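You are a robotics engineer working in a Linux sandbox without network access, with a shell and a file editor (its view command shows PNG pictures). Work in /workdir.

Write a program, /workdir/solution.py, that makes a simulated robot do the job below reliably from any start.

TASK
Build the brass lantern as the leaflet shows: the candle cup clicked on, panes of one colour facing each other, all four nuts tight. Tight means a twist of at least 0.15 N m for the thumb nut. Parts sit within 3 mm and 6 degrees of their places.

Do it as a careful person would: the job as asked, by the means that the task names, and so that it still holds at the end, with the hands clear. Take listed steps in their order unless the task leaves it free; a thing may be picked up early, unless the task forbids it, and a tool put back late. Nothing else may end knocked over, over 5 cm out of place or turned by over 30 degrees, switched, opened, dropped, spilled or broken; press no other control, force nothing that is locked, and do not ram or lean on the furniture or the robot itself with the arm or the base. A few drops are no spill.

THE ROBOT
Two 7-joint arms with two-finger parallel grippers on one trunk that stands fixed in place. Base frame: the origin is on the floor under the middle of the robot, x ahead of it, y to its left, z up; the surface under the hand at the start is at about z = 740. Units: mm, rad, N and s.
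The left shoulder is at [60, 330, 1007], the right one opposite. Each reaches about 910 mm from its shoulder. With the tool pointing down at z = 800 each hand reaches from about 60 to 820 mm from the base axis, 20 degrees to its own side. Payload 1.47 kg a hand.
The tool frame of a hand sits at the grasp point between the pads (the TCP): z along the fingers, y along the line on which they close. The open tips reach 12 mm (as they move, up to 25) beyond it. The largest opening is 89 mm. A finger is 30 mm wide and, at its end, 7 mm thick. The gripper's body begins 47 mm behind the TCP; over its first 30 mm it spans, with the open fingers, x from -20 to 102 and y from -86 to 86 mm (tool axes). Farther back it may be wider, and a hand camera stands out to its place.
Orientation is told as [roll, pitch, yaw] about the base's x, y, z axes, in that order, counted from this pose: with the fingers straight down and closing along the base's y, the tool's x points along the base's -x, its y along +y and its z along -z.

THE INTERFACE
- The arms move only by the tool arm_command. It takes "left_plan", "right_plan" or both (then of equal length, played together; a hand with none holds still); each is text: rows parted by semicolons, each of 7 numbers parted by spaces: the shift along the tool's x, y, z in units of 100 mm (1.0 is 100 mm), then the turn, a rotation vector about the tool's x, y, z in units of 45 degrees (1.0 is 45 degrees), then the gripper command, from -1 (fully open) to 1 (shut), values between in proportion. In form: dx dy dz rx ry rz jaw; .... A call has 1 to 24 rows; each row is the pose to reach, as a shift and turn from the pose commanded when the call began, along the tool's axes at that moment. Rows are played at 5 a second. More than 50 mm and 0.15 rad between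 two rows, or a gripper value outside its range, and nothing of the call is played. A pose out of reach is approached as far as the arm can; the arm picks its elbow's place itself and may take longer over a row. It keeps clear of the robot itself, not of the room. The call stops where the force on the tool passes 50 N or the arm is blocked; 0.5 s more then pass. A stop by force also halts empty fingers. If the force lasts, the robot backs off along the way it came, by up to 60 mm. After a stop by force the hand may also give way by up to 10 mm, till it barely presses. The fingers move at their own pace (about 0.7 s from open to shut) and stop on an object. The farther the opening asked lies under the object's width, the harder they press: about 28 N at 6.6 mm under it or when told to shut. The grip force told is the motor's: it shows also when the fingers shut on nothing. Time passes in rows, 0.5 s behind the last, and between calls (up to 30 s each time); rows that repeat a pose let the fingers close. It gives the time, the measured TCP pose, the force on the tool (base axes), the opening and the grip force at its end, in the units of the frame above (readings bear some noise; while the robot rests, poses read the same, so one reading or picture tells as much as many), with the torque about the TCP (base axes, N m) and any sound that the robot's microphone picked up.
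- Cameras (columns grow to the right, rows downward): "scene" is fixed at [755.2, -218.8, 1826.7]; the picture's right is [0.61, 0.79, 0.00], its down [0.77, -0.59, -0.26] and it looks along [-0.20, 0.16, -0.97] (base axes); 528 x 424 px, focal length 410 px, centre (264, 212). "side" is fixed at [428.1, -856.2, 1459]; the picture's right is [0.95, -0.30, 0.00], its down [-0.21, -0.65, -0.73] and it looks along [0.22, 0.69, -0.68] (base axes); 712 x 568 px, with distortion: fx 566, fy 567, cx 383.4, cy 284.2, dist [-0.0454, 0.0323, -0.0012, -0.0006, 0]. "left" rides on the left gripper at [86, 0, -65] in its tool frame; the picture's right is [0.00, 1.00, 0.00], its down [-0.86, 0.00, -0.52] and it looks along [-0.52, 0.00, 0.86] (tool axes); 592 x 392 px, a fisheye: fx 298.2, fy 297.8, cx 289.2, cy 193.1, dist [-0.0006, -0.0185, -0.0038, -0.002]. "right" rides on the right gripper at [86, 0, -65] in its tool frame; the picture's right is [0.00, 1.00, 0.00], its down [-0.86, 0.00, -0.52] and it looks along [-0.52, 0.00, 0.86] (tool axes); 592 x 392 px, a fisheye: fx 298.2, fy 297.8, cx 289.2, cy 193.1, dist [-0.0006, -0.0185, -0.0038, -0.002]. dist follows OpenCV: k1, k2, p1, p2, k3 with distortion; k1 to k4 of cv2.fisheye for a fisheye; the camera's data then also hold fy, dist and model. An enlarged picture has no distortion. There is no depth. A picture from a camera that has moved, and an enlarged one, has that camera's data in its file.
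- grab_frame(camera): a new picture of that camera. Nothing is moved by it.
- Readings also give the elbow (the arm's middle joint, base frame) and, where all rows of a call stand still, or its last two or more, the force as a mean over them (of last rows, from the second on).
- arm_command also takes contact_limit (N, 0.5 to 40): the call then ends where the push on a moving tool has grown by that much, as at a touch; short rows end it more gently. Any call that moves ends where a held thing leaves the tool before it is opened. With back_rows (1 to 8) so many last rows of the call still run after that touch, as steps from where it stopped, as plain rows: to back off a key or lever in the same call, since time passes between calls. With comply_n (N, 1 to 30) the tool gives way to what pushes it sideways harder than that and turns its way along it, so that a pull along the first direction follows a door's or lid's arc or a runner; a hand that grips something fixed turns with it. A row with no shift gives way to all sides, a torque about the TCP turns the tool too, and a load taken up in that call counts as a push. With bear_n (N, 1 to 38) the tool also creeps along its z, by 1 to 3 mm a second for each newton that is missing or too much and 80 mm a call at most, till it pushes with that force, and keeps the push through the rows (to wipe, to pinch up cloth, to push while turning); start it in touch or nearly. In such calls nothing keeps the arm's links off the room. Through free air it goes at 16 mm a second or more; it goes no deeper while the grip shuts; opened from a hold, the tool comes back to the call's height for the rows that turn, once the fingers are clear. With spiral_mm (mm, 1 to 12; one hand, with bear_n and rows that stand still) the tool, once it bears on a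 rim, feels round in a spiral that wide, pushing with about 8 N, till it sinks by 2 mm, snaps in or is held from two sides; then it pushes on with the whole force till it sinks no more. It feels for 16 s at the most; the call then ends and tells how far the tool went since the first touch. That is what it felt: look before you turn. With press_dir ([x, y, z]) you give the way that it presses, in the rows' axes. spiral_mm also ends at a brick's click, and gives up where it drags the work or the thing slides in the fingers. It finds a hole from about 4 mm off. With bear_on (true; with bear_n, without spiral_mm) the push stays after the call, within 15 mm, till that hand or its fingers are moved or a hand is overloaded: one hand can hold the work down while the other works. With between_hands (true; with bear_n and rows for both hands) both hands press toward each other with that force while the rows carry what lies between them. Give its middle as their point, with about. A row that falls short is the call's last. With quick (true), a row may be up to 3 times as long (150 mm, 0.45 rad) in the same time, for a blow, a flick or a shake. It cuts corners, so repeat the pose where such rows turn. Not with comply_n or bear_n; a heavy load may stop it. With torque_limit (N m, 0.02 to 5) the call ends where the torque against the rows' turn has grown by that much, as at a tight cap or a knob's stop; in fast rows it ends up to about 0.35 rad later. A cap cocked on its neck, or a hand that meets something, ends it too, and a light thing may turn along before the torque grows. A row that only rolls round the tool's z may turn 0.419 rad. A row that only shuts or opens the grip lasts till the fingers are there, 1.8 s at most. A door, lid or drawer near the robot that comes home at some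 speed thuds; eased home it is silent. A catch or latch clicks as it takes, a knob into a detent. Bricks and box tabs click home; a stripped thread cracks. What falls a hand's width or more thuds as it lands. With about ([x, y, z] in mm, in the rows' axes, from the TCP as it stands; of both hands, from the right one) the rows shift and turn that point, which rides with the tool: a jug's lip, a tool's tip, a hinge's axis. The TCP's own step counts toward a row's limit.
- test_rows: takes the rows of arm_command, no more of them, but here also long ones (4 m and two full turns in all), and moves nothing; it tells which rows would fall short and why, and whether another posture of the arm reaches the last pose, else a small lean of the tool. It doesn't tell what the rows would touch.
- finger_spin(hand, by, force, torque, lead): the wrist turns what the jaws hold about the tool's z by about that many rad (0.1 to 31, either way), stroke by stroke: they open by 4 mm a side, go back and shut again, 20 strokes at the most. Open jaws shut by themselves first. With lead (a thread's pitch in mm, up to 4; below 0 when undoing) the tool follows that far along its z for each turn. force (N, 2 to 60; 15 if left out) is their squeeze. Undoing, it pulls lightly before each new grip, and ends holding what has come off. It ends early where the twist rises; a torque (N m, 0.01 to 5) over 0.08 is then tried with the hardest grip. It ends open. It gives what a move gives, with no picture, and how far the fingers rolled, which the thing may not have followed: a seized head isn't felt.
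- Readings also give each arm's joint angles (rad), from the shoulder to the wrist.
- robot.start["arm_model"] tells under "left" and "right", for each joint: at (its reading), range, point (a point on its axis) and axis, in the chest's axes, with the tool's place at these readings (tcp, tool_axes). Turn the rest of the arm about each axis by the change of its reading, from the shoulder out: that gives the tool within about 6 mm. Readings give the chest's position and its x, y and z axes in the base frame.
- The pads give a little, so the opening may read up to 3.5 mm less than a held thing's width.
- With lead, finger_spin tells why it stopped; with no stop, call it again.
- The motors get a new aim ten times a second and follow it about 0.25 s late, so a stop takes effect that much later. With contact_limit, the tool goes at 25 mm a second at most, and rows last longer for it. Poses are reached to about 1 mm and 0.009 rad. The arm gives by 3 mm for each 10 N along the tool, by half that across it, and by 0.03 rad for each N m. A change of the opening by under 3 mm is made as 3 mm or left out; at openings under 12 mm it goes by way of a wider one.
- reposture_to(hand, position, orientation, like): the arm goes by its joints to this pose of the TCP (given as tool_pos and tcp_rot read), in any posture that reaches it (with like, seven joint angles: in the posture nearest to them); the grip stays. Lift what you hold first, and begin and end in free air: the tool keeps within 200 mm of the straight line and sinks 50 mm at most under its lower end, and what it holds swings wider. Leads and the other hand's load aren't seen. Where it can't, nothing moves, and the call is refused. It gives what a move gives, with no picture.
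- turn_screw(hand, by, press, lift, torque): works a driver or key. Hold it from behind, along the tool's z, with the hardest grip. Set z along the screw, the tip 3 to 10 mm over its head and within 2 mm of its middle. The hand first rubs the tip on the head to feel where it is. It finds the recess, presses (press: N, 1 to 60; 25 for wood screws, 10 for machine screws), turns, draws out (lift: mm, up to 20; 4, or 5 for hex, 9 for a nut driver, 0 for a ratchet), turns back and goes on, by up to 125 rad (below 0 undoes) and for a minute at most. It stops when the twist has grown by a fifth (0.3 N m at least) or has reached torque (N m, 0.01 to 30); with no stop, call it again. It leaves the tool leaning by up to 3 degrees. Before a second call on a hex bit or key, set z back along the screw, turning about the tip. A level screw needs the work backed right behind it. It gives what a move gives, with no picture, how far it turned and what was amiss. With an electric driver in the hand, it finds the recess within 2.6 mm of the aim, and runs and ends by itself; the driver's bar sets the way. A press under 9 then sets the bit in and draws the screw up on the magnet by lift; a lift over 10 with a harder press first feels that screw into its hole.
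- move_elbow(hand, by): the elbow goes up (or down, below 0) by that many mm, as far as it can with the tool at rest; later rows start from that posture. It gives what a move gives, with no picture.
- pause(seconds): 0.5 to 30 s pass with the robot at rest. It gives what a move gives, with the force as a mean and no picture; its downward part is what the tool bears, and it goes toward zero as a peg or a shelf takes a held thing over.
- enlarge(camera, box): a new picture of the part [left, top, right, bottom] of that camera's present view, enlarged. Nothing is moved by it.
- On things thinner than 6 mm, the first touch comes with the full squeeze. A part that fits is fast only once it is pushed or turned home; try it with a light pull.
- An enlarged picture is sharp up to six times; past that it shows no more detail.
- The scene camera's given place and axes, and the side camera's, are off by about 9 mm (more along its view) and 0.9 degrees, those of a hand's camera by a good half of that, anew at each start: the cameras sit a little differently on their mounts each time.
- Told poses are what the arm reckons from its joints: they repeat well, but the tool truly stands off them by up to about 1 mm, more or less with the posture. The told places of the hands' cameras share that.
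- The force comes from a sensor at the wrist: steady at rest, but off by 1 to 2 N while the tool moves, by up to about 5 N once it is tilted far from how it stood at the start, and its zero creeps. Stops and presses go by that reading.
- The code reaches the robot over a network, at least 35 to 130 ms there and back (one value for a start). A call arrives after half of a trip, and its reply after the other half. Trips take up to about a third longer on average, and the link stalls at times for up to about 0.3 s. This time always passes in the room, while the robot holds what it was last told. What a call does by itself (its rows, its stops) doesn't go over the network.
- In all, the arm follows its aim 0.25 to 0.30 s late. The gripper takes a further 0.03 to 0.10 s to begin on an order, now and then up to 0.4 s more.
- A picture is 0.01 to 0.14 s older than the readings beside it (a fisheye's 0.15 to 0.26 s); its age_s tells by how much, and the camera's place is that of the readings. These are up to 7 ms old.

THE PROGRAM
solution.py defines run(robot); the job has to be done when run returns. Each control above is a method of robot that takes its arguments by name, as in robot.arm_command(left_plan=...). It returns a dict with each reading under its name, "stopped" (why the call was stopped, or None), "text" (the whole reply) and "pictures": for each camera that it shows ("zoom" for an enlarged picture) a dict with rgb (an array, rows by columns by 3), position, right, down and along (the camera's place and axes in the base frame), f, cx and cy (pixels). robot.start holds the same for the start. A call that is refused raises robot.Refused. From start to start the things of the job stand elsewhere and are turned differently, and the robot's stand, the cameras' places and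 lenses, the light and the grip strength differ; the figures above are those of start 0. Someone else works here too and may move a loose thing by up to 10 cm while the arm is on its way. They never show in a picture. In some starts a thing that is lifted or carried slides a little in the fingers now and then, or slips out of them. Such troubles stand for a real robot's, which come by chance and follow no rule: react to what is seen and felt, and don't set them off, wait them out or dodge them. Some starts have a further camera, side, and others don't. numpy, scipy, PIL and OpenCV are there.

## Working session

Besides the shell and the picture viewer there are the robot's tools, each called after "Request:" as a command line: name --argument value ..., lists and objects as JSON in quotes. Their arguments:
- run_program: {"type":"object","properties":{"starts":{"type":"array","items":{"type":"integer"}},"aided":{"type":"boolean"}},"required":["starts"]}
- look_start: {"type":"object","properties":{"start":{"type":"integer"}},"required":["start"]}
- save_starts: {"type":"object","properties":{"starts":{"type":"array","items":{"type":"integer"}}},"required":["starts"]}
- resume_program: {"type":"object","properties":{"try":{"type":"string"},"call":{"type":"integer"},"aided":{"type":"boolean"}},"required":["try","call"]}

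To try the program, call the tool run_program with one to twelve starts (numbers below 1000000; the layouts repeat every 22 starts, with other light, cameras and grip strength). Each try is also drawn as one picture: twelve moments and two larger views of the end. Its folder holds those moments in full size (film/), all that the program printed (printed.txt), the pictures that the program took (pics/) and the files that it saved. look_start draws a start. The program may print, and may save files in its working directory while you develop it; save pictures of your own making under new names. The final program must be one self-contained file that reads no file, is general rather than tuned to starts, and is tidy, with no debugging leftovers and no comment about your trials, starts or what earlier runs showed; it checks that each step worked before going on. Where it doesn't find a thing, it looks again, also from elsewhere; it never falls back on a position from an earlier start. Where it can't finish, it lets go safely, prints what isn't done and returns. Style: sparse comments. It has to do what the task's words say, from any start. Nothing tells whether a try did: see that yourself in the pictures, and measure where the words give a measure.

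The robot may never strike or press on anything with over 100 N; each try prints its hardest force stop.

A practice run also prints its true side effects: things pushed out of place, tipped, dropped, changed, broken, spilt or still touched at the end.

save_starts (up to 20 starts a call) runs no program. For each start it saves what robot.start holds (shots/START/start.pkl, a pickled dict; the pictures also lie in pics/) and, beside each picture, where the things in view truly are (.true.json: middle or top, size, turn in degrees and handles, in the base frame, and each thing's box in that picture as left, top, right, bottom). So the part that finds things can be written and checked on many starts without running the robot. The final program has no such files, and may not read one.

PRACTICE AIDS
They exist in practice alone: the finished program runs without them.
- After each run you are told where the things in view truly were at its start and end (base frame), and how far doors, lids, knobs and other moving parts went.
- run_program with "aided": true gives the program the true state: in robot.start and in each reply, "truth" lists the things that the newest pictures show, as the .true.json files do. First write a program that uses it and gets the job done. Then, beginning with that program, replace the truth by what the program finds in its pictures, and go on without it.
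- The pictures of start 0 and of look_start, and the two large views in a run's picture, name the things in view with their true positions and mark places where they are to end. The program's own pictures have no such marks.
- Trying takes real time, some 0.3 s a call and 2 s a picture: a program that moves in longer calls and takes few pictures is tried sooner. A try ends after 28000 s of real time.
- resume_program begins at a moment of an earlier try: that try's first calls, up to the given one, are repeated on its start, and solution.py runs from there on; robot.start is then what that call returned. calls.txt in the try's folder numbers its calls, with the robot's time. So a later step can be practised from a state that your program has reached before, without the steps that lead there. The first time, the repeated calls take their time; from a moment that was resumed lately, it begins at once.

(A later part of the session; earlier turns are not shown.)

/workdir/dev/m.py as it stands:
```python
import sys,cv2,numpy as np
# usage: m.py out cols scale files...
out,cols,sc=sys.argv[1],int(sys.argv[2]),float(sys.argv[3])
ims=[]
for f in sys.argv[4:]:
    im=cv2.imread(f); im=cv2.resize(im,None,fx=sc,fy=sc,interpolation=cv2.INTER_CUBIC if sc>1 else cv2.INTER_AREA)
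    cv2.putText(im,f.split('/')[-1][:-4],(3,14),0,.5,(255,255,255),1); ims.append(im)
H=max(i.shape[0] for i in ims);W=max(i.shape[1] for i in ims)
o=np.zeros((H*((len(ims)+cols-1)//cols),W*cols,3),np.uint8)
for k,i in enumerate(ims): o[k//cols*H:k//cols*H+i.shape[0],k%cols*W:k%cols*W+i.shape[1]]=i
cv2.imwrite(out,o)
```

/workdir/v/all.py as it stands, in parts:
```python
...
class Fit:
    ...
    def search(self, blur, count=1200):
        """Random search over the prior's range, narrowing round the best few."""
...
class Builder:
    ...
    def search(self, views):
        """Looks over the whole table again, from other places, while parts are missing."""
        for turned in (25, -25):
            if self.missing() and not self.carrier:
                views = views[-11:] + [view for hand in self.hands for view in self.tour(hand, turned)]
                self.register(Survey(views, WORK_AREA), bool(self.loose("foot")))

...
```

Request:
run_program --starts '[22,23,24,25,26,35,36,39]' --aided true

```text
start 22: the program ran to its end; ended at 1513 s after 482 calls; force stops 0; side effects: none; picture: runs/019_start22/film.png
truly, at the start (base frame, mm): lantern foot middle [699.0, -69.0, 816.0], turned 142.0 degrees; short candle middle [612.0, -229.0, 779.0], turned 161.0 degrees; corner post middle [720.0, -293.0, 804.0], turned -90.0 degrees; pierced panel middle [552.0, 132.0, 767.0], turned -84.0 degrees; orange pane middle [537.0, 251.0, 785.0], turned -84.0 degrees; corner post middle [720.0, -227.0, 804.0], turned -90.0 degrees; pierced panel middle [617.0, 139.0, 767.0], turned -84.0 degrees; blue pane middle [606.0, 259.0, 785.0], turned -84.0 degrees; corner post middle [650.0, -227.0, 804.0], turned -90.0 degrees; pierced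 panel middle [683.0, 146.0, 767.0], turned -84.0 degrees; orange pane middle [668.0, 265.0, 785.0], turned -84.0 degrees; corner post middle [650.0, -293.0, 804.0], turned -90.0 degrees; pierced panel middle [748.0, 154.0, 767.0], turned -84.0 degrees; blue pane middle [733.0, 273.0, 785.0], turned -84.0 degrees; domed roof middle [588.0, -437.0, 786.0], turned 176.0 degrees; candle cup middle [531.0, -258.0, 762.0], turned -16.0 degrees
truly, at the end (base frame, mm): lantern foot middle [568.0, -36.0, 816.0], turned 139.0 degrees; short candle middle [568.0, -37.0, 806.0], turned -150.0 degrees; corner post middle [497.0, -41.0, 819.0], turned -42.0 degrees; pierced panel middle [531.0, -3.0, 782.0], turned -131.0 degrees; orange pane middle [535.0, -74.0, 836.0], turned -41.0 degrees; corner post middle [573.0, -107.0, 819.0], turned -42.0 degrees; pierced panel middle [535.0, -73.0, 782.0], turned -41.0 degrees; blue pane middle [531.0, -3.0, 836.0], turned 49.0 degrees; corner post middle [638.0, -31.0, 819.0], turned -40.0 degrees; pierced panel middle [606.0, -69.0, 782.0], turned -131.0 degrees; orange pane middle [600.0, 2.0, 836.0], turned -41.0 degrees; corner post middle [563.0, 34.0, 819.0], turned -38.0 degrees; pierced panel middle [601.0, 2.0, 782.0], turned -41.0 degrees; blue pane middle [606.0, -69.0, 836.0], turned 49.0 degrees; domed roof middle [568.0, -36.0, 911.0], turned -131.0 degrees; candle cup middle [568.0, -36.0, 778.0], turned 32.0 degrees
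The lantern is built.

start 23: the program ran to its end; ended at 1855 s after 582 calls; force stops 0; side effects: none; picture: runs/019_start23/film.png
truly, at the start (base frame, mm): lantern foot middle [692.0, -4.0, 816.0], turned 44.0 degrees; short candle middle [605.0, -163.0, 779.0], turned 134.0 degrees; corner post middle [720.0, -243.0, 804.0], turned -90.0 degrees; pierced panel middle [544.0, 196.0, 767.0], turned -93.0 degrees; orange pane middle [547.0, 316.0, 785.0], turned -93.0 degrees; corner post middle [720.0, -177.0, 804.0], turned -90.0 degrees; pierced panel middle [609.0, 193.0, 767.0], turned -93.0 degrees; blue pane middle [616.0, 313.0, 785.0], turned -93.0 degrees; corner post middle [650.0, -177.0, 804.0], turned -90.0 degrees; pierced panel middle [675.0, 190.0, 767.0], turned -93.0 degrees; orange pane middle [679.0, 310.0, 785.0], turned -93.0 degrees; corner post middle [650.0, -243.0, 804.0], turned -90.0 degrees; pierced panel middle [741.0, 187.0, 767.0], turned -93.0 degrees; blue pane middle [745.0, 307.0, 785.0], turned -93.0 degrees; domed roof middle [682.0, -357.0, 786.0], turned -113.0 degrees; candle cup middle [544.0, -155.0, 762.0], turned 163.0 degrees
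truly, at the end (base frame, mm): lantern foot middle [568.0, -1.0, 816.0], turned 43.0 degrees; short candle middle [568.0, -1.0, 806.0], turned -178.0 degrees; corner post middle [497.0, 1.0, 819.0], turned -49.0 degrees; pierced panel middle [533.0, 35.0, 782.0], turned -137.0 degrees; orange pane middle [532.0, -35.0, 836.0], turned 133.0 degrees; corner post middle [566.0, -72.0, 819.0], turned -49.0 degrees; pierced panel middle [531.0, -35.0, 782.0], turned -47.0 degrees; blue pane middle [534.0, 36.0, 836.0], turned -137.0 degrees; corner post middle [639.0, -3.0, 819.0], turned -48.0 degrees; pierced panel middle [602.0, -37.0, 782.0], turned 44.0 degrees; orange pane middle [604.0, 34.0, 836.0], turned 134.0 degrees; corner post middle [570.0, 70.0, 819.0], turned -45.0 degrees; pierced panel middle [604.0, 34.0, 782.0], turned -47.0 degrees; blue pane middle [603.0, -38.0, 836.0], turned -136.0 degrees; domed roof middle [568.0, -1.0, 911.0], turned -47.0 degrees; candle cup middle [568.0, -1.0, 778.0], turned 162.0 degrees
mishap 55 159s the cup is not where it was
mishap 71 212s the fingers met something beside the cup
mishap 81 247s the cup is not where it was
mishap 117 337s the candle had to be pushed free
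mishap 127 359s the candle can't be gripped or pushed
mishap 137 395s the candle can't be gripped or pushed
The lantern is built.

start 24: the program ran to its end; ended at 1691 s after 528 calls; force stops 0; side effects: none; picture: runs/019_start24/film.png
truly, at the start (base frame, mm): lantern foot middle [679.0, 33.0, 816.0], turned 89.0 degrees; short candle middle [685.0, -206.0, 779.0], turned 0.0 degrees; corner post middle [720.0, -193.0, 804.0], turned -90.0 degrees; pierced panel middle [539.0, 249.0, 767.0], turned -94.0 degrees; orange pane middle [546.0, 369.0, 785.0], turned -94.0 degrees; corner post middle [720.0, -127.0, 804.0], turned -90.0 degrees; pierced panel middle [605.0, 245.0, 767.0], turned -94.0 degrees; blue pane middle [615.0, 364.0, 785.0], turned -94.0 degrees; corner post middle [650.0, -127.0, 804.0], turned -90.0 degrees; pierced panel middle [671.0, 240.0, 767.0], turned -94.0 degrees; orange pane middle [677.0, 360.0, 785.0], turned -94.0 degrees; corner post middle [650.0, -193.0, 804.0], turned -90.0 degrees; pierced panel middle [737.0, 236.0, 767.0], turned -94.0 degrees; blue pane middle [743.0, 356.0, 785.0], turned -94.0 degrees; domed roof middle [686.0, -450.0, 784.0], turned -68.0 degrees; candle cup middle [560.0, -130.0, 762.0], turned -90.0 degrees
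truly, at the end (base frame, mm): lantern foot middle [569.0, 7.0, 816.0], turned 72.0 degrees; short candle middle [569.0, 8.0, 806.0], turned 37.0 degrees; corner post middle [536.0, 70.0, 819.0], turned -18.0 degrees; pierced panel middle [584.0, 56.0, 782.0], turned -17.0 degrees; orange pane middle [521.0, 23.0, 836.0], turned 73.0 degrees; corner post middle [506.0, -25.0, 819.0], turned -18.0 degrees; pierced panel middle [521.0, 23.0, 782.0], turned -107.0 degrees; blue pane middle [584.0, 55.0, 836.0], turned 163.0 degrees; corner post middle [602.0, -55.0, 819.0], turned -109.0 degrees; pierced panel middle [554.0, -40.0, 782.0], turned -17.0 degrees; orange pane middle [617.0, -7.0, 836.0], turned 73.0 degrees; corner post middle [632.0, 40.0, 819.0], turned -18.0 degrees; pierced panel middle [617.0, -7.0, 782.0], turned 73.0 degrees; blue pane middle [554.0, -41.0, 836.0], turned 163.0 degrees; domed roof middle [569.0, 8.0, 911.0], turned -17.0 degrees; candle cup middle [569.0, 7.0, 778.0], turned -63.0 degrees
mishap 54 146s the cup didn't go in
mishap 219 417s the panel slipped out of the fingers
The lantern is built.

start 25: the program ran to its end; ended at 1914 s after 749 calls; force stops 0; side effects: none; picture: runs/019_start25/film.png
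truly, at the start (base frame, mm): lantern foot middle [727.0, 60.0, 816.0], turned -148.0 degrees; short candle middle [566.0, -150.0, 779.0], turned -119.0 degrees; corner post middle [720.0, -193.0, 804.0], turned -90.0 degrees; pierced panel middle [539.0, 254.0, 767.0], turned -94.0 degrees; orange pane middle [545.0, 374.0, 785.0], turned -94.0 degrees; corner post middle [720.0, -127.0, 804.0], turned -90.0 degrees; pierced panel middle [605.0, 250.0, 767.0], turned -94.0 degrees; blue pane middle [615.0, 369.0, 785.0], turned -94.0 degrees; corner post middle [650.0, -127.0, 804.0], turned -90.0 degrees; pierced panel middle [671.0, 246.0, 767.0], turned -94.0 degrees; orange pane middle [677.0, 365.0, 785.0], turned -94.0 degrees; corner post middle [650.0, -193.0, 804.0], turned -90.0 degrees; pierced panel middle [737.0, 241.0, 767.0], turned -94.0 degrees; blue pane middle [743.0, 361.0, 785.0], turned -94.0 degrees; domed roof middle [667.0, -316.0, 786.0], turned 167.0 degrees; candle cup middle [588.0, -101.0, 762.0], turned -10.0 degrees
truly, at the end (base frame, mm): lantern foot middle [569.0, 22.0, 816.0], turned -141.0 degrees; short candle middle [569.0, 22.0, 806.0], turned -95.0 degrees; corner post middle [499.0, 29.0, 819.0], turned -53.0 degrees; pierced panel middle [539.0, 61.0, 782.0], turned 39.0 degrees; orange pane middle [544.0, 375.0, 785.0], turned -94.0 degrees; corner post middle [562.0, -48.0, 819.0], turned -52.0 degrees; pierced panel middle [530.0, -9.0, 782.0], turned -51.0 degrees; blue pane middle [612.0, 370.0, 785.0], turned -94.0 degrees; corner post middle [640.0, 15.0, 819.0], turned -48.0 degrees; pierced panel middle [531.0, -10.0, 818.0], turned -51.0 degrees; orange pane middle [676.0, 365.0, 785.0], turned -94.0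 degrees; corner post middle [577.0, 92.0, 819.0], turned -51.0 degrees; pierced panel middle [602.0, -17.0, 782.0], turned 39.0 degrees; blue pane middle [742.0, 361.0, 785.0], turned -94.0 degrees; domed roof middle [667.0, -316.0, 786.0], turned 167.0 degrees; candle cup middle [569.0, 22.0, 778.0], turned 29.0 degrees
mishap 206 418s the fingers met something beside the panel
mishap 320 700s the panel is not home
mishap 399 883s the fingers missed the panel
mishap 415 924s the fingers missed the panel
mishap 427 956s the panel is not where it was
mishap 476 1113s the fingers missed the panel
mishap 491 1143s the fingers missed the panel
mishap 503 1181s the panel is not where it was
mishap 580 1427s the fingers missed the panel
mishap 596 1464s the fingers missed the panel
mishap 609 1506s the panel is not where it was
mishap 688 1761s the fingers missed the panel
mishap 704 1798s the fingers missed the panel
mishap 714 1826s the panel is not where it was
mishap 731 1869s the fingers missed the panel
Gave up: the fingers missed the panel.
Not fitted: panel, pane, pane, pane, pane, roof, nut, nut, nut, nut.

start 26: the program ran to its end; ended at 1638 s after 499 calls; force stops 0; side effects: none; picture: runs/019_start26/film.png
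truly, at the start (base frame, mm): lantern foot middle [688.0, -83.0, 816.0], turned -124.0 degrees; short candle middle [572.0, -336.0, 779.0], turned -87.0 degrees; corner post middle [733.0, -332.0, 804.0], turned -87.0 degrees; pierced panel middle [543.0, 110.0, 767.0], turned -91.0 degrees; orange pane middle [544.0, 230.0, 785.0], turned -91.0 degrees; corner post middle [729.0, -266.0, 804.0], turned -87.0 degrees; pierced panel middle [609.0, 108.0, 767.0], turned -91.0 degrees; blue pane middle [614.0, 228.0, 785.0], turned -91.0 degrees; corner post middle [659.0, -270.0, 804.0], turned -87.0 degrees; pierced panel middle [675.0, 107.0, 767.0], turned -91.0 degrees; orange pane middle [676.0, 227.0, 785.0], turned -91.0 degrees; corner post middle [663.0, -336.0, 804.0], turned -87.0 degrees; pierced panel middle [741.0, 105.0, 767.0], turned -91.0 degrees; blue pane middle [742.0, 225.0, 785.0], turned -91.0 degrees; domed roof middle [713.0, -586.0, 784.0], turned 118.0 degrees; candle cup middle [569.0, -278.0, 762.0], turned -87.0 degrees
truly, at the end (base frame, mm): lantern foot middle [567.0, -63.0, 816.0], turned -129.0 degrees; short candle middle [567.0, -63.0, 806.0], turned -57.0 degrees; corner post middle [574.0, -133.0, 819.0], turned -37.0 degrees; pierced panel middle [528.0, -31.0, 782.0], turned -129.0 degrees; orange pane middle [535.0, -102.0, 836.0], turned -39.0 degrees; corner post middle [497.0, -70.0, 819.0], turned -40.0 degrees; pierced panel middle [535.0, -101.0, 782.0], turned 141.0 degrees; blue pane middle [528.0, -32.0, 836.0], turned -129.0 degrees; corner post middle [560.0, 7.0, 819.0], turned -41.0 degrees; pierced panel middle [605.0, -95.0, 782.0], turned -129.0 degrees; orange pane middle [598.0, -25.0, 836.0],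 turned -39.0 degrees; corner post middle [637.0, -56.0, 819.0], turned -40.0 degrees; pierced panel middle [598.0, -24.0, 782.0], turned -39.0 degrees; blue pane middle [605.0, -94.0, 836.0], turned -129.0 degrees; domed roof middle [568.0, -63.0, 911.0], turned -129.0 degrees; candle cup middle [567.0, -63.0, 778.0], turned -79.0 degrees
The lantern is built.

start 35: the program ran to its end; ended at 1530 s after 474 calls; force stops 0; side effects: none; picture: runs/019_start35/film.png
truly, at the start (base frame, mm): lantern foot middle [742.0, 8.0, 816.0], turned -174.0 degrees; short candle middle [572.0, -240.0, 779.0], turned -91.0 degrees; corner post middle [732.0, -249.0, 804.0], turned -91.0 degrees; pierced panel middle [550.0, 202.0, 767.0], turned -92.0 degrees; orange pane middle [552.0, 322.0, 785.0], turned -92.0 degrees; corner post middle [734.0, -183.0, 804.0], turned -91.0 degrees; pierced panel middle [616.0, 200.0, 767.0], turned -92.0 degrees; blue pane middle [622.0, 320.0, 785.0], turned -92.0 degrees; corner post middle [664.0, -181.0, 804.0], turned -91.0 degrees; pierced panel middle [682.0, 198.0, 767.0], turned -92.0 degrees; orange pane middle [684.0, 318.0, 785.0], turned -92.0 degrees; corner post middle [662.0, -247.0, 804.0], turned -91.0 degrees; pierced panel middle [748.0, 196.0, 767.0], turned -92.0 degrees; blue pane middle [750.0, 316.0, 785.0], turned -92.0 degrees; domed roof middle [694.0, -390.0, 786.0], turned -91.0 degrees; candle cup middle [565.0, -161.0, 762.0], turned 141.0 degrees
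truly, at the end (base frame, mm): lantern foot middle [572.0, 3.0, 816.0], turned -143.0 degrees; short candle middle [572.0, 3.0, 806.0], turned -69.0 degrees; corner post middle [502.0, 13.0, 819.0], turned -55.0 degrees; pierced panel middle [543.0, 43.0, 782.0], turned 37.0 degrees; orange pane middle [532.0, -27.0, 836.0], turned 127.0 degrees; corner post middle [562.0, -68.0, 819.0], turned -54.0 degrees; pierced panel middle [532.0, -27.0, 782.0], turned -53.0 degrees; blue pane middle [542.0, 43.0, 836.0], turned -143.0 degrees; corner post middle [642.0, -8.0, 819.0], turned -53.0 degrees; pierced panel middle [602.0, -38.0, 782.0], turned 37.0 degrees; orange pane middle [612.0, 33.0, 836.0], turned 127.0 degrees; corner post middle [583.0, 73.0, 819.0], turned -53.0 degrees; pierced panel middle [612.0, 33.0, 782.0], turned -53.0 degrees; blue pane middle [602.0, -39.0, 836.0], turned -143.0 degrees; domed roof middle [573.0, 3.0, 911.0], turned -53.0 degrees; candle cup middle [572.0, 3.0, 778.0], turned 149.0 degrees
The lantern is built.

start 36: the program ran to its end; ended at 1704 s after 563 calls; force stops 0; side effects: none; picture: runs/019_start36/film.png
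truly, at the start (base frame, mm): lantern foot middle [671.0, -1.0, 816.0], turned -2.0 degrees; short candle middle [566.0, -243.0, 779.0], turned -87.0 degrees; corner post middle [727.0, -240.0, 804.0], turned -87.0 degrees; pierced panel middle [550.0, 193.0, 767.0], turned -94.0 degrees; orange pane middle [558.0, 313.0, 785.0], turned -94.0 degrees; corner post middle [723.0, -174.0, 804.0], turned -87.0 degrees; pierced panel middle [616.0, 188.0, 767.0], turned -94.0 degrees; blue pane middle [627.0, 307.0, 785.0], turned -94.0 degrees; corner post middle [653.0, -177.0, 804.0], turned -87.0 degrees; pierced panel middle [682.0, 183.0, 767.0], turned -94.0 degrees; orange pane middle [690.0, 303.0, 785.0], turned -94.0 degrees; corner post middle [657.0, -243.0, 804.0], turned -87.0 degrees; pierced panel middle [748.0, 178.0, 767.0], turned -94.0 degrees; blue pane middle [756.0, 297.0, 785.0], turned -94.0 degrees; domed roof middle [718.0, -493.0, 784.0], turned 80.0 degrees; candle cup middle [526.0, -192.0, 762.0], turned -40.0 degrees
truly, at the end (base frame, mm): lantern foot middle [567.0, -4.0, 816.0], turned -32.0 degrees; short candle middle [567.0, -4.0, 806.0], turned -75.0 degrees; corner post middle [498.0, -20.0, 819.0], turned -34.0 degrees; pierced panel middle [524.0, 22.0, 782.0], turned -122.0 degrees; orange pane middle [540.0, -46.0, 836.0], turned 148.0 degrees; corner post middle [583.0, -73.0, 819.0], turned -37.0 degrees; pierced panel middle [540.0, -46.0, 782.0], turned -32.0 degrees; blue pane middle [525.0, 22.0, 836.0], turned 58.0 degrees; corner post middle [636.0, 12.0, 819.0], turned -32.0 degrees; pierced panel middle [610.0, -30.0, 782.0], turned -122.0 degrees; orange pane middle [594.0, 39.0, 836.0], turned 148.0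 degrees; corner post middle [551.0, 65.0, 819.0], turned -32.0 degrees; pierced panel middle [594.0, 39.0, 782.0], turned -32.0 degrees; blue pane middle [610.0, -31.0, 836.0], turned 58.0 degrees; domed roof middle [568.0, -4.0, 911.0], turned 148.0 degrees; candle cup middle [567.0, -4.0, 778.0], turned -12.0 degrees
mishap 420 1104s the nut is not where it was
mishap 511 1458s the nut didn't go in
mishap 517 1466s the nut didn't go in
mishap 523 1474s the nut didn't go in
mishap 544 1516s the nut didn't go in
The lantern is built.

start 39: the program ran to its end; ended at 2495 s after 788 calls; force stops 0; side effects: none; picture: runs/019_start39/film.png
truly, at the start (base frame, mm): lantern foot middle [720.0, 49.0, 816.0], turned 87.0 degrees; short candle middle [557.0, -172.0, 779.0], turned -92.0 degrees; corner post middle [717.0, -181.0, 804.0], turned -92.0 degrees; pierced panel middle [554.0, 262.0, 767.0], turned -93.0 degrees; orange pane middle [560.0, 382.0, 785.0], turned -93.0 degrees; corner post middle [719.0, -115.0, 804.0], turned -92.0 degrees; pierced panel middle [620.0, 259.0, 767.0], turned -93.0 degrees; blue pane middle [629.0, 378.0, 785.0], turned -93.0 degrees; corner post middle [649.0, -113.0, 804.0], turned -92.0 degrees; pierced panel middle [686.0, 255.0, 767.0], turned -93.0 degrees; orange pane middle [691.0, 375.0, 785.0], turned -93.0 degrees; corner post middle [647.0, -179.0, 804.0], turned -92.0 degrees; pierced panel middle [752.0, 251.0, 767.0], turned -93.0 degrees; blue pane middle [757.0, 371.0, 785.0], turned -93.0 degrees; domed roof middle [675.0, -391.0, 786.0], turned -155.0 degrees; candle cup middle [509.0, -101.0, 759.0], turned -172.0 degrees
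truly, at the end (base frame, mm): lantern foot middle [572.0, 22.0, 816.0], turned 64.0 degrees; short candle middle [572.0, 22.0, 806.0], turned -72.0 degrees; corner post middle [639.0, 45.0, 819.0], turned -22.0 degrees; pierced panel middle [526.0, 44.0, 782.0], turned -116.0 degrees; orange pane middle [550.0, -23.0, 836.0], turned 154.0 degrees; corner post middle [594.0, -45.0, 819.0], turned -28.0 degrees; pierced panel middle [549.0, -22.0, 782.0], turned -26.0 degrees; blue pane middle [617.0, -1.0, 836.0], turned 63.0 degrees; corner post middle [505.0, -1.0, 819.0], turned -25.0 degrees; pierced panel middle [617.0, -1.0, 782.0], turned -117.0 degrees; orange pane middle [593.0, 66.0, 836.0], turned 154.0 degrees; corner post middle [549.0, 89.0, 819.0], turned -31.0 degrees; pierced panel middle [594.0, 67.0, 782.0], turned -26.0 degrees; blue pane middle [527.0, 44.0, 836.0], turned -116.0 degrees; domed roof middle [571.0, 21.0, 911.0], turned -116.0 degrees; candle cup middle [572.0, 22.0, 778.0], turned 130.0 degrees
mishap 119 263s the post slipped out of the fingers
mishap 252 520s the panel slipped out of the fingers
mishap 329 652s the pane slipped out of the fingers
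mishap 347 693s the pane slipped out of the fingers
mishap 372 753s the pane met something on its way down
mishap 431 875s the pane slipped out of the fingers
mishap 493 1020s the pane had to be pushed free
mishap 511 1060s the fingers missed the pane
mishap 524 1095s the pane had to be pushed free
mishap 539 1134s the pane had to be pushed free
mishap 556 1177s the fingers met something beside the pane
mishap 576 1234s the fingers met something beside the pane
mishap 598 1293s the fingers met something beside the pane
The lantern is built.
```

```bash
cd /workdir; grep -n "STEP\|MISHAP\|confirm\|!!" runs/019_start25/log.txt | cut -c1-220 | head -60
```

```text
46:STEP 0 secure_nuts ()
69:STEP 0 fetch_foot ()
82:STEP 0 fit_next ()
114:  confirm cup [0.56] best 0.56 [0.0, 0.0, 0.1] R[0.1, 0.0, 0.0] n [268, 253] truth d[-0.3, -0.6, 0.2] yaw 29.0 tilt 0 z[764.0, 791.0]
115:STEP 1 fit_next ()
145:  confirm candle [0.85] best 0.85 [-0.0, 0.0, 0.1] R[0.0, -0.0, 0.0] n [118, 124] truth d[-0.3, -0.7, 0.9] yaw -95.0 tilt 0 z[776.0, 836.0]
146:STEP 2 fit_next ()
173:  confirm post [0.72] best 0.72 [-0.2, 0.1, 0.0] R[-0.0, -0.0, 0.3] n [205, 477] truth d[-0.9, -0.9, 0.6] yaw -51.0 tilt 0 z[764.0, 874.0]
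174:STEP 3 fit_next ()
201:  confirm post [0.68] best 0.68 [-0.2, -0.0, -0.1] R[0.0, -0.0, -0.1] n [184, 489] truth d[-1.2, -2.0, 0.2] yaw -51.0 tilt 0 z[764.0, 874.0]
202:STEP 4 fit_next ()
229:  confirm post [0.67] best 0.67 [-0.2, -0.2, -0.0] R[-0.0, 0.0, -0.0] n [205, 483] truth d[-0.7, -1.0, 0.7] yaw -51.0 tilt 0 z[764.0, 874.0]
230:STEP 5 fit_next ()
257:  confirm post [0.7] best 0.70 [0.0, 0.2, 0.1] R[-0.1, 0.0, -0.3] n [203, 468] truth d[-0.3, -1.9, 1.1] yaw -51.0 tilt 0 z[764.0, 874.0]
258:STEP 6 fit_next ()
295:  confirm panel [0.7] best 0.70 [-0.3, 0.1, -0.4] R[0.1, 0.1, 0.5] n [82, 154] truth d[-1.9, -1.5, -0.1] yaw 39.0 tilt 0 z[764.0, 800.0]
296:STEP 7 fit_next ()
330:  confirm panel [0.48] best 0.48 [0.0, 0.9, 2.2] R[0.3, -0.1, 0.0] n [105, 185] truth d[-0.2, -0.6, 2.1] yaw -51.0 tilt 0 z[764.0, 800.0]
340:  !! take the fingers met something beside the panel
341:MISHAP 206 try 1 the fingers met something beside the panel
484:  confirm panel [0.42, 0.42, 0.41, 0.31, 0.31, 0.31, 0.3, 0.46] best 0.51 [-0.9, 1.3, 35.9] R[0.5, -0.1, 0.1] n [131, 203] truth d[-1.3, 0.5, -0.3] yaw -51.0 tilt 0 z[800.0, 836.0]
512:  confirm panel [0.43, 0.42, 0.42, 0.32, 0.32, 0.32, 0.3, 0.45] best 0.51 [-0.5, 1.2, 37.5] R[0.5, -0.0, 0.1] n [141, 204] truth d[-1.3, 0.5, 1.7] yaw -51.0 tilt 0 z[800.0, 836.0]
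513:MISHAP 320 try 2 the panel is not home
544:  confirm panel [0.47] best 0.47 [-0.2, 1.4, -1.0] R[-0.1, -0.1, 0.1] n [91, 160] truth d[0.2, 0.2, 0.3] yaw -51.0 tilt 0 z[764.0, 800.0]
545:STEP 8 fit_next ()
582:  confirm panel [0.54] best 0.54 [0.0, 1.3, 1.8] R[0.2, 0.0, 0.1] n [102, 199] truth d[-1.9, -1.3, 1.8] yaw 39.0 tilt 0 z[764.0, 800.0]
583:STEP 9 fit_next ()
633:  !! take the fingers missed the panel
634:MISHAP 399 try 1 the fingers missed the panel
668:  !! take the fingers missed the panel
669:MISHAP 415 try 2 the fingers missed the panel
697:  !! sight the panel is not where it was
699:  !! take the panel is not where it was
700:MISHAP 427 try 3 the panel is not where it was
772:  !! take the fingers missed the panel
773:MISHAP 476 try 4 the fingers missed the panel
806:  !! take the fingers missed the panel
807:MISHAP 491 try 5 the fingers missed the panel
835:  !! sight the panel is not where it was
837:  !! take the panel is not where it was
838:MISHAP 503 try 6 the panel is not where it was
943:  !! take the fingers missed the panel
944:MISHAP 580 try 7 the fingers missed the panel
978:  !! take the fingers missed the panel
979:MISHAP 596 try 8 the fingers missed the panel
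1008:  !! sight the panel is not where it was
1010:  !! take the panel is not where it was
1011:MISHAP 609 try 9 the panel is not where it was
1118:  !! take the fingers missed the panel
1119:MISHAP 688 try 10 the fingers missed the panel
1153:  !! take the fingers missed the panel
1154:MISHAP 704 try 11 the fingers missed the panel
1181:  !! take the panel can't be taken to its place
1195:  !! sight the panel is not where it was
1197:  !! take the panel is not where it was
1198:  !! set_aside the panel is not where it was
1199:MISHAP 714 try 12 the panel is not where it was
1233:  !! take the fingers missed the panel
1234:MISHAP 731 try 13 the fingers missed the panel
1269:  !! take the fingers missed the panel
```

View /workdir/runs/019_start25/film.png

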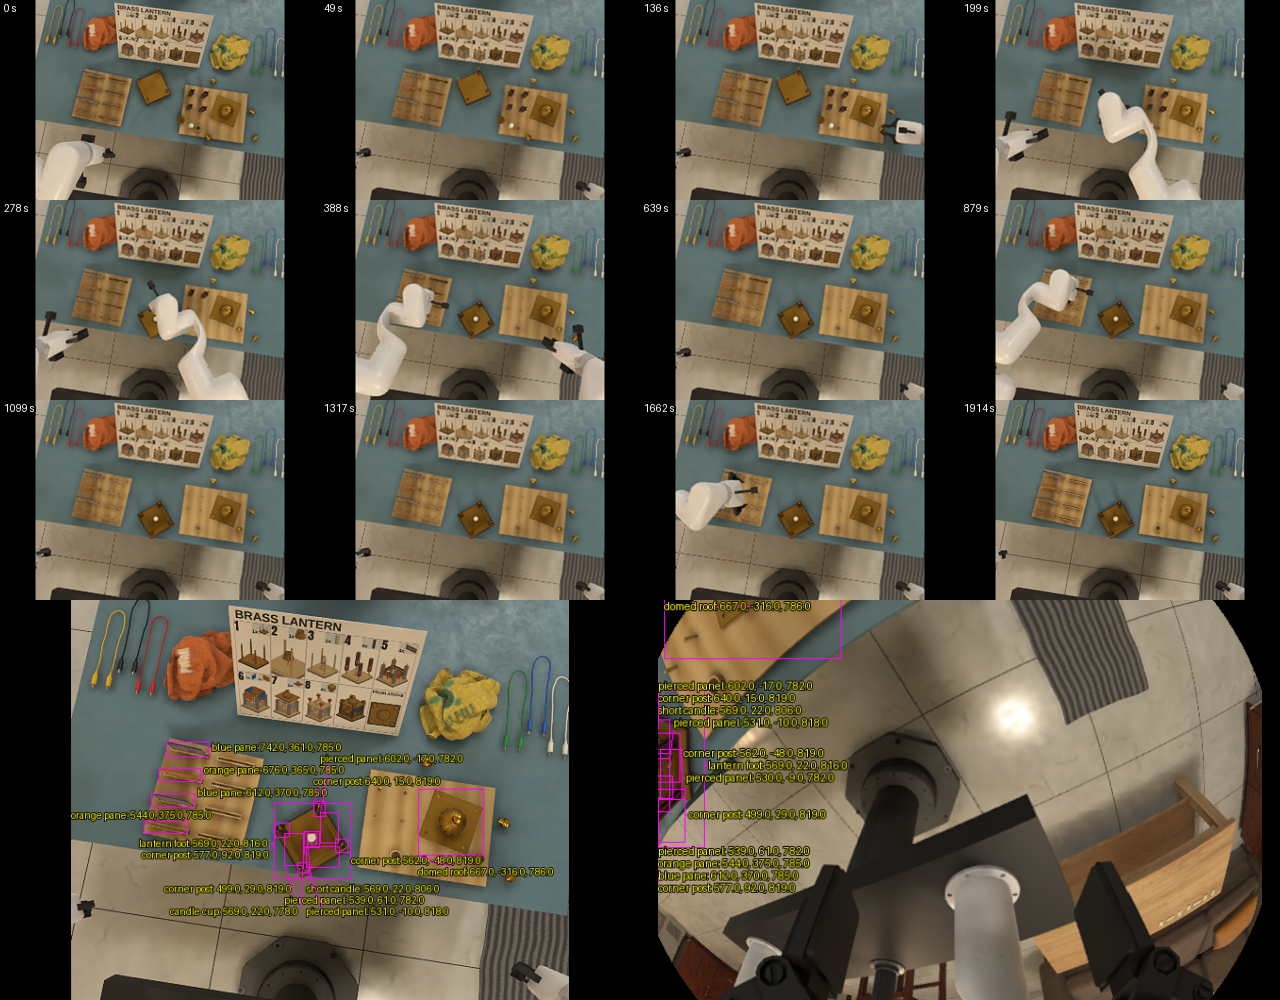

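```bash
cd /workdir; grep -h "confirm" runs/019_start*/log.txt runs/016_start*/log.txt | grep -v '!!' | python3 -c "
import sys,re,collections,numpy as np
d=collections.defaultdict(list)
for l in sys.stdin:
    m=re.search(r'confirm (\w+) .*best ([\d.]+) \[([-\d., ]+)\]',l); d[m[1]].append([float(m[2])]+eval(m[3].join('[]')))
for k,v in d.items():
    v=np.array(v); print(k,len(v),'score',np.percentile(v[:,0],[0,10,50]).round(2),'rise',np.percentile(v[:,3],[0,10,50,90,97,100]).round(1),'|y|',np.percentile(abs(v[:,2]),[50,90,100]).round(1))
"; sed -n 78,215p runs/019_start23/log.txt | grep -v "^  #" | cut -c1-200 | grep -v "P p\(ane\|anel\|ost\) "
```

```text
cup 16 score [0.42 0.43 0.47] rise [0.1 0.1 0.1 0.2 0.3 0.3] |y| [0.  0.1 0.1]
candle 16 score [0.76 0.8  0.83] rise [0.1 0.1 0.1 0.2 0.7 1.1] |y| [0.2 0.3 0.4]
post 64 score [0.6  0.63 0.67] rise [-0.6 -0.3 -0.1  0.1  0.2  0.2] |y| [0.2 0.3 0.6]
panel 66 score [0.35 0.4  0.5 ] rise [-1.7 -1.   0.8  1.6  3.9 37.5] |y| [0.4 1.  1.4]
pane 56 score [0.62 0.66 0.71] rise [-2.2 -0.3  0.   1.   1.2  1.4] |y| [0.2 0.6 0.8]
roof 14 score [0.7  0.7  0.73] rise [-1.  -0.5  0.4  1.1  1.6  1.9] |y| [0.4 0.7 1.4]
nut 66 score [0.05 0.4  0.52] rise [-0.5  0.2  6.   6.9  7.1  7.4] |y| [0.2 0.9 1.5]
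  lantern [566.9, -1.0, 739.9] R[0.2, -0.1, 43.8] score 0.66 step [0.1, 0.1, 0.0] [0.1, -0.19, 0.02] truth d[-1.2, -0.3, -0.1] yaw 44.0 tilt 0 z[740.0, 892.0]
STEP 0 fit_next ()
=== saved fit0 call 53 time 152.5 real 181 cpu 31 rss 375
  plan left cup [544.2, -154.6, 762.3] ('cost 0.09', '[0.0, 0.0, 39.9] R[166.3, -68.9, 0.0]', 43, 'pick', [44.87, 1.03, -0.01, 0.01], [0.01, -0.02, -1.0], 'place', [117.51, 0.88, 0.04, 0.0], [0.0, 0.0
  plan right cup [544.2, -154.6, 762.3] ('cost 0.09', '[0.0, 0.0, 39.9] R[178.5, 23.5, 0.0]', 43, 'pick', [208.85, 0.68, -0.12, 0.04], [0.01, -0.02, -1.0], 'place', [119.86, 0.87, -0.07, 0.0], [0.0, 0
  !! sight the cup is not where it was
  sight cup [544.3, -154.9, 748.8] R[-1.2, -0.4, 0.0] scores [0.48] truth d[0.2, 0.4, 0.3] yaw 163.0 tilt 0 z[749.0, 776.0]
  !! take the cup is not where it was
MISHAP 55 try 1 the cup is not where it was
=== saved m55 call 55 time 159.0 real 188 cpu 34 rss 375
=== saved reg63 call 63 time 178.5 real 203 cpu 34 rss 375
  lantern [566.8, -1.8, 740.7] R[0.0, -0.1, 43.9] score 0.65 step [-0.3, -0.3, 0.8] [-0.0, -0.06, 0.13] truth d[-1.2, -0.3, -0.1] yaw 44.0 tilt 0 z[740.0, 892.0]
  register post 12.0s
    P board wood  [644.9, -309.3, 762.5] 1.01 tilt 0 
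    P rack wood  [645.6, 252.2, 751.5] 0.68 tilt 0 
    P foot brass  [566.8, -1.8, 816.7] 0.73 tilt 0 truth d[-1.2, -0.8, 0.7] yaw 44.0 tilt 0 z[740.0, 892.0]
    P roof brass  [681.7, -356.6, 787.0] 0.83 tilt 0 truth d[-0.3, 0.4, 1.0] yaw -113.0 tilt 0 z[749.0, 823.0]
    P candle white  [604.4, -162.6, 780.2] 0.93 tilt 0 truth d[-0.6, 0.4, 1.2] yaw 134.0 tilt 0 z[749.0, 809.0]
    P nut brass  [673.8, -496.8, 753.2] 0.64 tilt 89 
    P nut brass  [575.2, -506.0, 753.2] 0.48 tilt 144 
    P nut brass  [596.2, -417.7, 767.1] 0.90 tilt 0 
    P cup brass propped [543.8, -154.9, 747.4] 0.82 tilt 179 truth d[-0.2, 0.1, -14.6] yaw 163.0 tilt 0 z[749.0, 776.0]
    P nut brass  [543.5, -263.8, 762.3] 0.79 tilt 90 
    missing []
  plan left cup [543.8, -154.9, 747.4] None 0.0s
  plan right cup [543.8, -154.9, 747.4] None 0.0s
  !! take the cup can't be taken to its place
  plan left cup [543.8, -154.9, 747.4] None 0.1s
  plan right cup [543.8, -154.9, 747.4] None 0.1s
  plan left cup [543.8, -154.9, 747.4] None 0.1s
  plan right cup [543.8, -154.9, 747.4] ('cost 3.00', '[0.0, 10.7, -15.6] R[35.2, 35.2, -84.9]', 54, 'pick', [169.22, 1.09, 2.39, 0.85], [-0.22, 0.66, -0.72], 'place', [46.35, 1.37, -0.9, 0.74], [0.24
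  sight cup [543.9, -155.3, 759.2] R[-177.5, -28.2, -0.1] scores [0.81] truth d[-0.1, -0.2, -16.3] yaw 163.0 tilt 0 z[749.0, 776.0]
  plan left cup [543.9, -155.2, 745.7] None 0.1s
  plan right cup [543.9, -155.2, 745.7] None 0.1s
  plan left cup [543.9, -155.2, 745.7] None 0.1s
  plan right cup [543.9, -155.2, 745.7] None 0.3s
  plan left cup [543.9, -155.2, 745.7] None 0.1s
  plan right cup [543.9, -155.2, 745.7] ('cost 3.42', '[0.0, 5.0, -17.7] R[23.5, -23.5, 87.8]', 54, 'pick', [189.56, 0.88, -0.91, 0.7], [-0.15, 0.48, -0.86], 'place', [97.29, 1.24, 2.35, 1.14], [0.56,
  sight cup [543.5, -154.4, 759.5] R[-177.7, -28.2, -0.3] scores [0.56] truth d[-0.5, 0.6, -16.0] yaw 163.0 tilt 0 z[749.0, 776.0]
  feel -> 13.885258990903754 1.7s
  !! take the fingers met something beside the cup
  !! set_aside the fingers met something beside the cup
MISHAP 71 try 2 the fingers met something beside the cup
=== saved m71 call 71 time 211.5 real 237 cpu 49 rss 375
=== saved reg79 call 79 time 228.4 real 250 cpu 49 rss 375
  lantern [567.0, -1.7, 740.7] R[-0.0, -0.1, 44.0] score 0.63 step [0.2, 0.1, -0.0] [-0.07, -0.09, 0.08] truth d[-1.2, -0.8, 0.7] yaw 44.0 tilt 0 z[740.0, 892.0]
  register post 13.3s
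    P board wood  [645.0, -309.2, 762.5] 1.01 tilt 0 
    P rack wood  [645.6, 252.2, 751.5] 0.68 tilt 0 
    P foot brass  [566.8, -1.7, 816.7] 0.73 tilt 0 truth d[-1.2, -0.7, 0.7] yaw 44.0 tilt 0 z[740.0, 892.0]
    P roof brass  [681.7, -356.6, 787.0] 0.83 tilt 0 truth d[-0.3, 0.4, 1.0] yaw -113.0 tilt 0 z[749.0, 823.0]
    P nut brass  [673.8, -496.8, 753.2] 0.64 tilt 89 
    P nut brass  [575.2, -506.0, 753.2] 0.48 tilt 144 
    P candle white  [597.4, -104.7, 751.7] 1.05 tilt 89 truth d[-0.6, 0.3, 0.7] yaw -37.0 tilt 90 z[736.0, 765.0]
    P nut brass  [596.1, -417.5, 767.2] 0.88 tilt 1 
    P cup brass propped [544.0, -154.9, 747.3] 0.82 tilt 179 truth d[0.0, 0.1, -14.7] yaw 163.0 tilt 0 z[749.0, 776.0]
    P nut brass  [543.5, -263.8, 762.0] 0.77 tilt 90 
    missing []
  plan left cup [544.0, -154.9, 747.3] None 0.0s
  plan right cup [544.0, -154.9, 747.3] None 0.0s
  !! take the cup can't be taken to its place
  plan left cup [544.0, -154.9, 747.3] None 0.1s
  plan right cup [544.0, -154.9, 747.3] None 0.2s
  plan left cup [544.0, -154.9, 747.3] None 0.1s
  plan right cup [544.0, -154.9, 747.3] ('cost 3.37', '[-0.0, -10.7, -15.6] R[-35.2, -35.2, -84.9]', 54, 'pick', [253.93, 0.75, 0.8, 1.44], [0.59, -0.41, -0.69], 'place', [110.31, 1.03, 2.2, 0.97], [0
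  !! sight the cup is not where it was
  sight cup [543.9, -154.5, 760.8] R[157.8, 83.6, -0.2] scores [0.34] truth d[0.0, 0.1, -14.7] yaw 163.0 tilt 0 z[749.0, 776.0]
  !! take the cup is not where it was
  !! set_aside the cup is not where it was
MISHAP 81 try 3 the cup is not where it was
=== saved m81 call 81 time 246.8 real 273 cpu 63 rss 375
=== saved reg92 call 92 time 276.1 real 297 cpu 63 rss 375
  lantern [566.9, -1.7, 740.6] R[-0.0, -0.1, 43.9] score 0.63 step [0.0, -0.0, -0.1] [-0.02, -0.05, -0.12] truth d[-1.2, -0.7, 0.7] yaw 44.0 tilt 0 z[740.0, 892.0]
  register post 12.0s
    P board wood  [645.0, -309.3, 762.5] 1.01 tilt 0 
    P rack wood  [645.6, 252.2, 751.5] 0.68 tilt 0 
    P foot brass  [566.8, -1.7, 816.6] 0.73 tilt 0 truth d[-1.2, -0.7, 0.6] yaw 44.0 tilt 0 z[740.0, 892.0]
    P roof brass  [681.7, -356.6, 787.0] 0.83 tilt 0 truth d[-0.3, 0.4, 1.0] yaw -113.0 tilt 0 z[749.0, 823.0]
    P nut brass  [673.8, -496.8, 753.2] 0.64 tilt 89 
```

View /workdir/runs/019_start23/film.png

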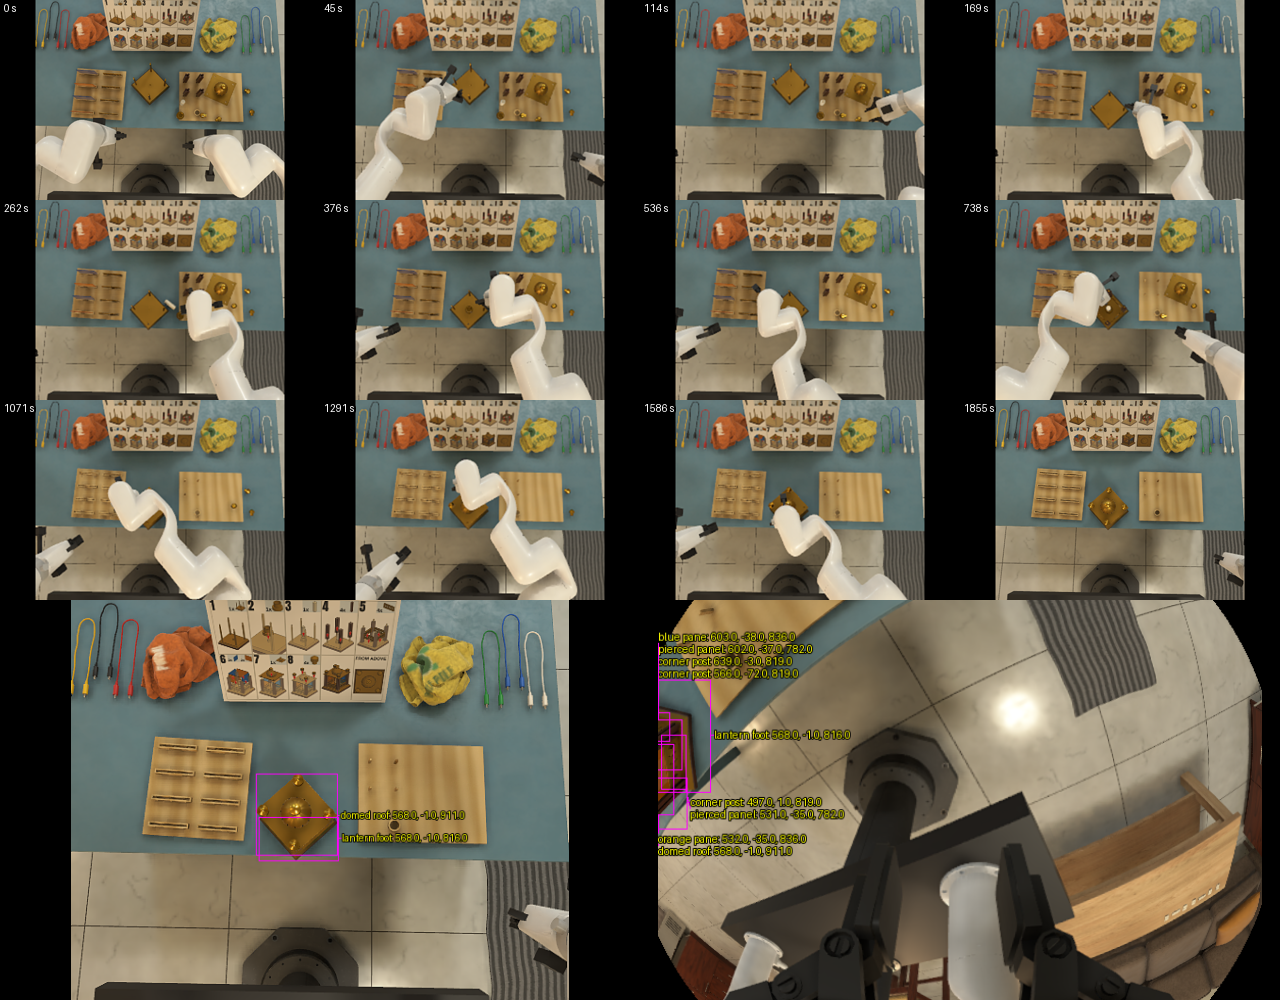

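```bash
cd /workdir; grep -n "^  #\(6[4-9]\|7[0-4]\) " runs/019_start23/log.txt | cut -c1-260; ls runs/019_start23/d0[5-9]*; python3 dev/m.py v/a.png 4 0.6 runs/019_start23/d055_cup.jpg runs/019_start23/d065_cup.jpg runs/019_start23/d068_cup.jpg runs/019_start23/d081_cup.jpg 2>&1 | tail -1
```

```text
126:  #64 195s/223 r arm_c n15  -> [558.6, -200.2, 816.4] F[0.1, -0.3, -0.3] T[0.02, 0.06, 0.01] op53.5/0.0 q[-0.1, 0.6, 0.1, 1.8, 0.7, 1.2, -2.3]  e[-0.4, 0.5, -0.1][-0.12, -0.15, 0.24]
134:  #66 202s/230 r arm_c n22  -> [556.3, -193.2, 859.6] F[-0.3, 0.0, -0.6] T[0.01, 0.03, -0.01] op53.5/0.0 q[0.1, 0.4, -0.1, 1.9, 0.7, 1.2, -0.5]  e[0.1, -0.4, -0.1][-0.06, 0.08, -0.17]
135:  #67 207s/232 r arm_c n22  -> [553.7, -186.5, 824.1] F[0.2, 0.4, -0.1] T[-0.07, 0.07, 0.03] op53.5/0.0 q[0.3, 0.4, -0.3, 1.9, 0.7, 1.1, 0.9]  e[-0.2, -0.0, -0.3][0.06, 0.02, -0.1]
137:  #69 208s/235 r arm_c n2  -> [550.7, -178.5, 812.1] F[-0.5, 0.1, -0.3] T[0.0, -0.01, -0.02] op53.5/0.0 q[0.3, 0.5, -0.3, 1.9, 0.8, 1.0, 0.9]  e[-0.3, -0.2, 0.3][0.24, 0.2, -0.1]
138:  #70 210s/236 r arm_c n8 {'contact_limit': 4} -> [546.8, -166.1, 789.1] F[-0.1, -0.2, -0.6] T[0.03, 0.05, 0.01] op53.5/0.0 q[0.4, 0.5, -0.2, 2.0, 0.8, 1.0, 0.8] ['stopped in row 6'] e[1.8, -6.9, 11.9][0.24, 0.2, -0.1]
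140:  #71 212s/237 r arm_c n3  -> [553.8, -185.2, 825.8] F[0.1, 0.1, -0.4] T[-0.01, 0.05, 0.01] op53.5/0.1 q[0.3, 0.4, -0.3, 1.9, 0.7, 1.0, 0.9]  e[0.5, 0.2, 1.0][-0.31, -0.14, -0.02]
145:  #72 214s/239 r arm_c n12  -> [550.2, -193.4, 910.0] F[-0.1, 0.3, 0.2] T[-0.03, 0.01, -0.01] op88.9/0.1 q[0.7, 0.2, -0.4, 2.0, -0.0, 1.0, 1.7]  e[-0.1, -0.4, -0.0][-0.12, 0.1, 0.12]
146:  #74 219s/242 r arm_c n19  -> [551.5, -156.7, 934.1] F[0.0, -0.3, -0.6] T[0.07, -0.01, 0.01] op88.9/0.1 q[0.7, 0.1, -0.3, 2.1, -0.2, 0.7, 0.8]  e[-0.8, 0.1, -0.1][0.13, -0.16, -0.02]
runs/019_start23/d055_cup.jpg
runs/019_start23/d065_cup.jpg
runs/019_start23/d068_cup.jpg
runs/019_start23/d081_cup.jpg
runs/019_start23/d094_cup.jpg
```

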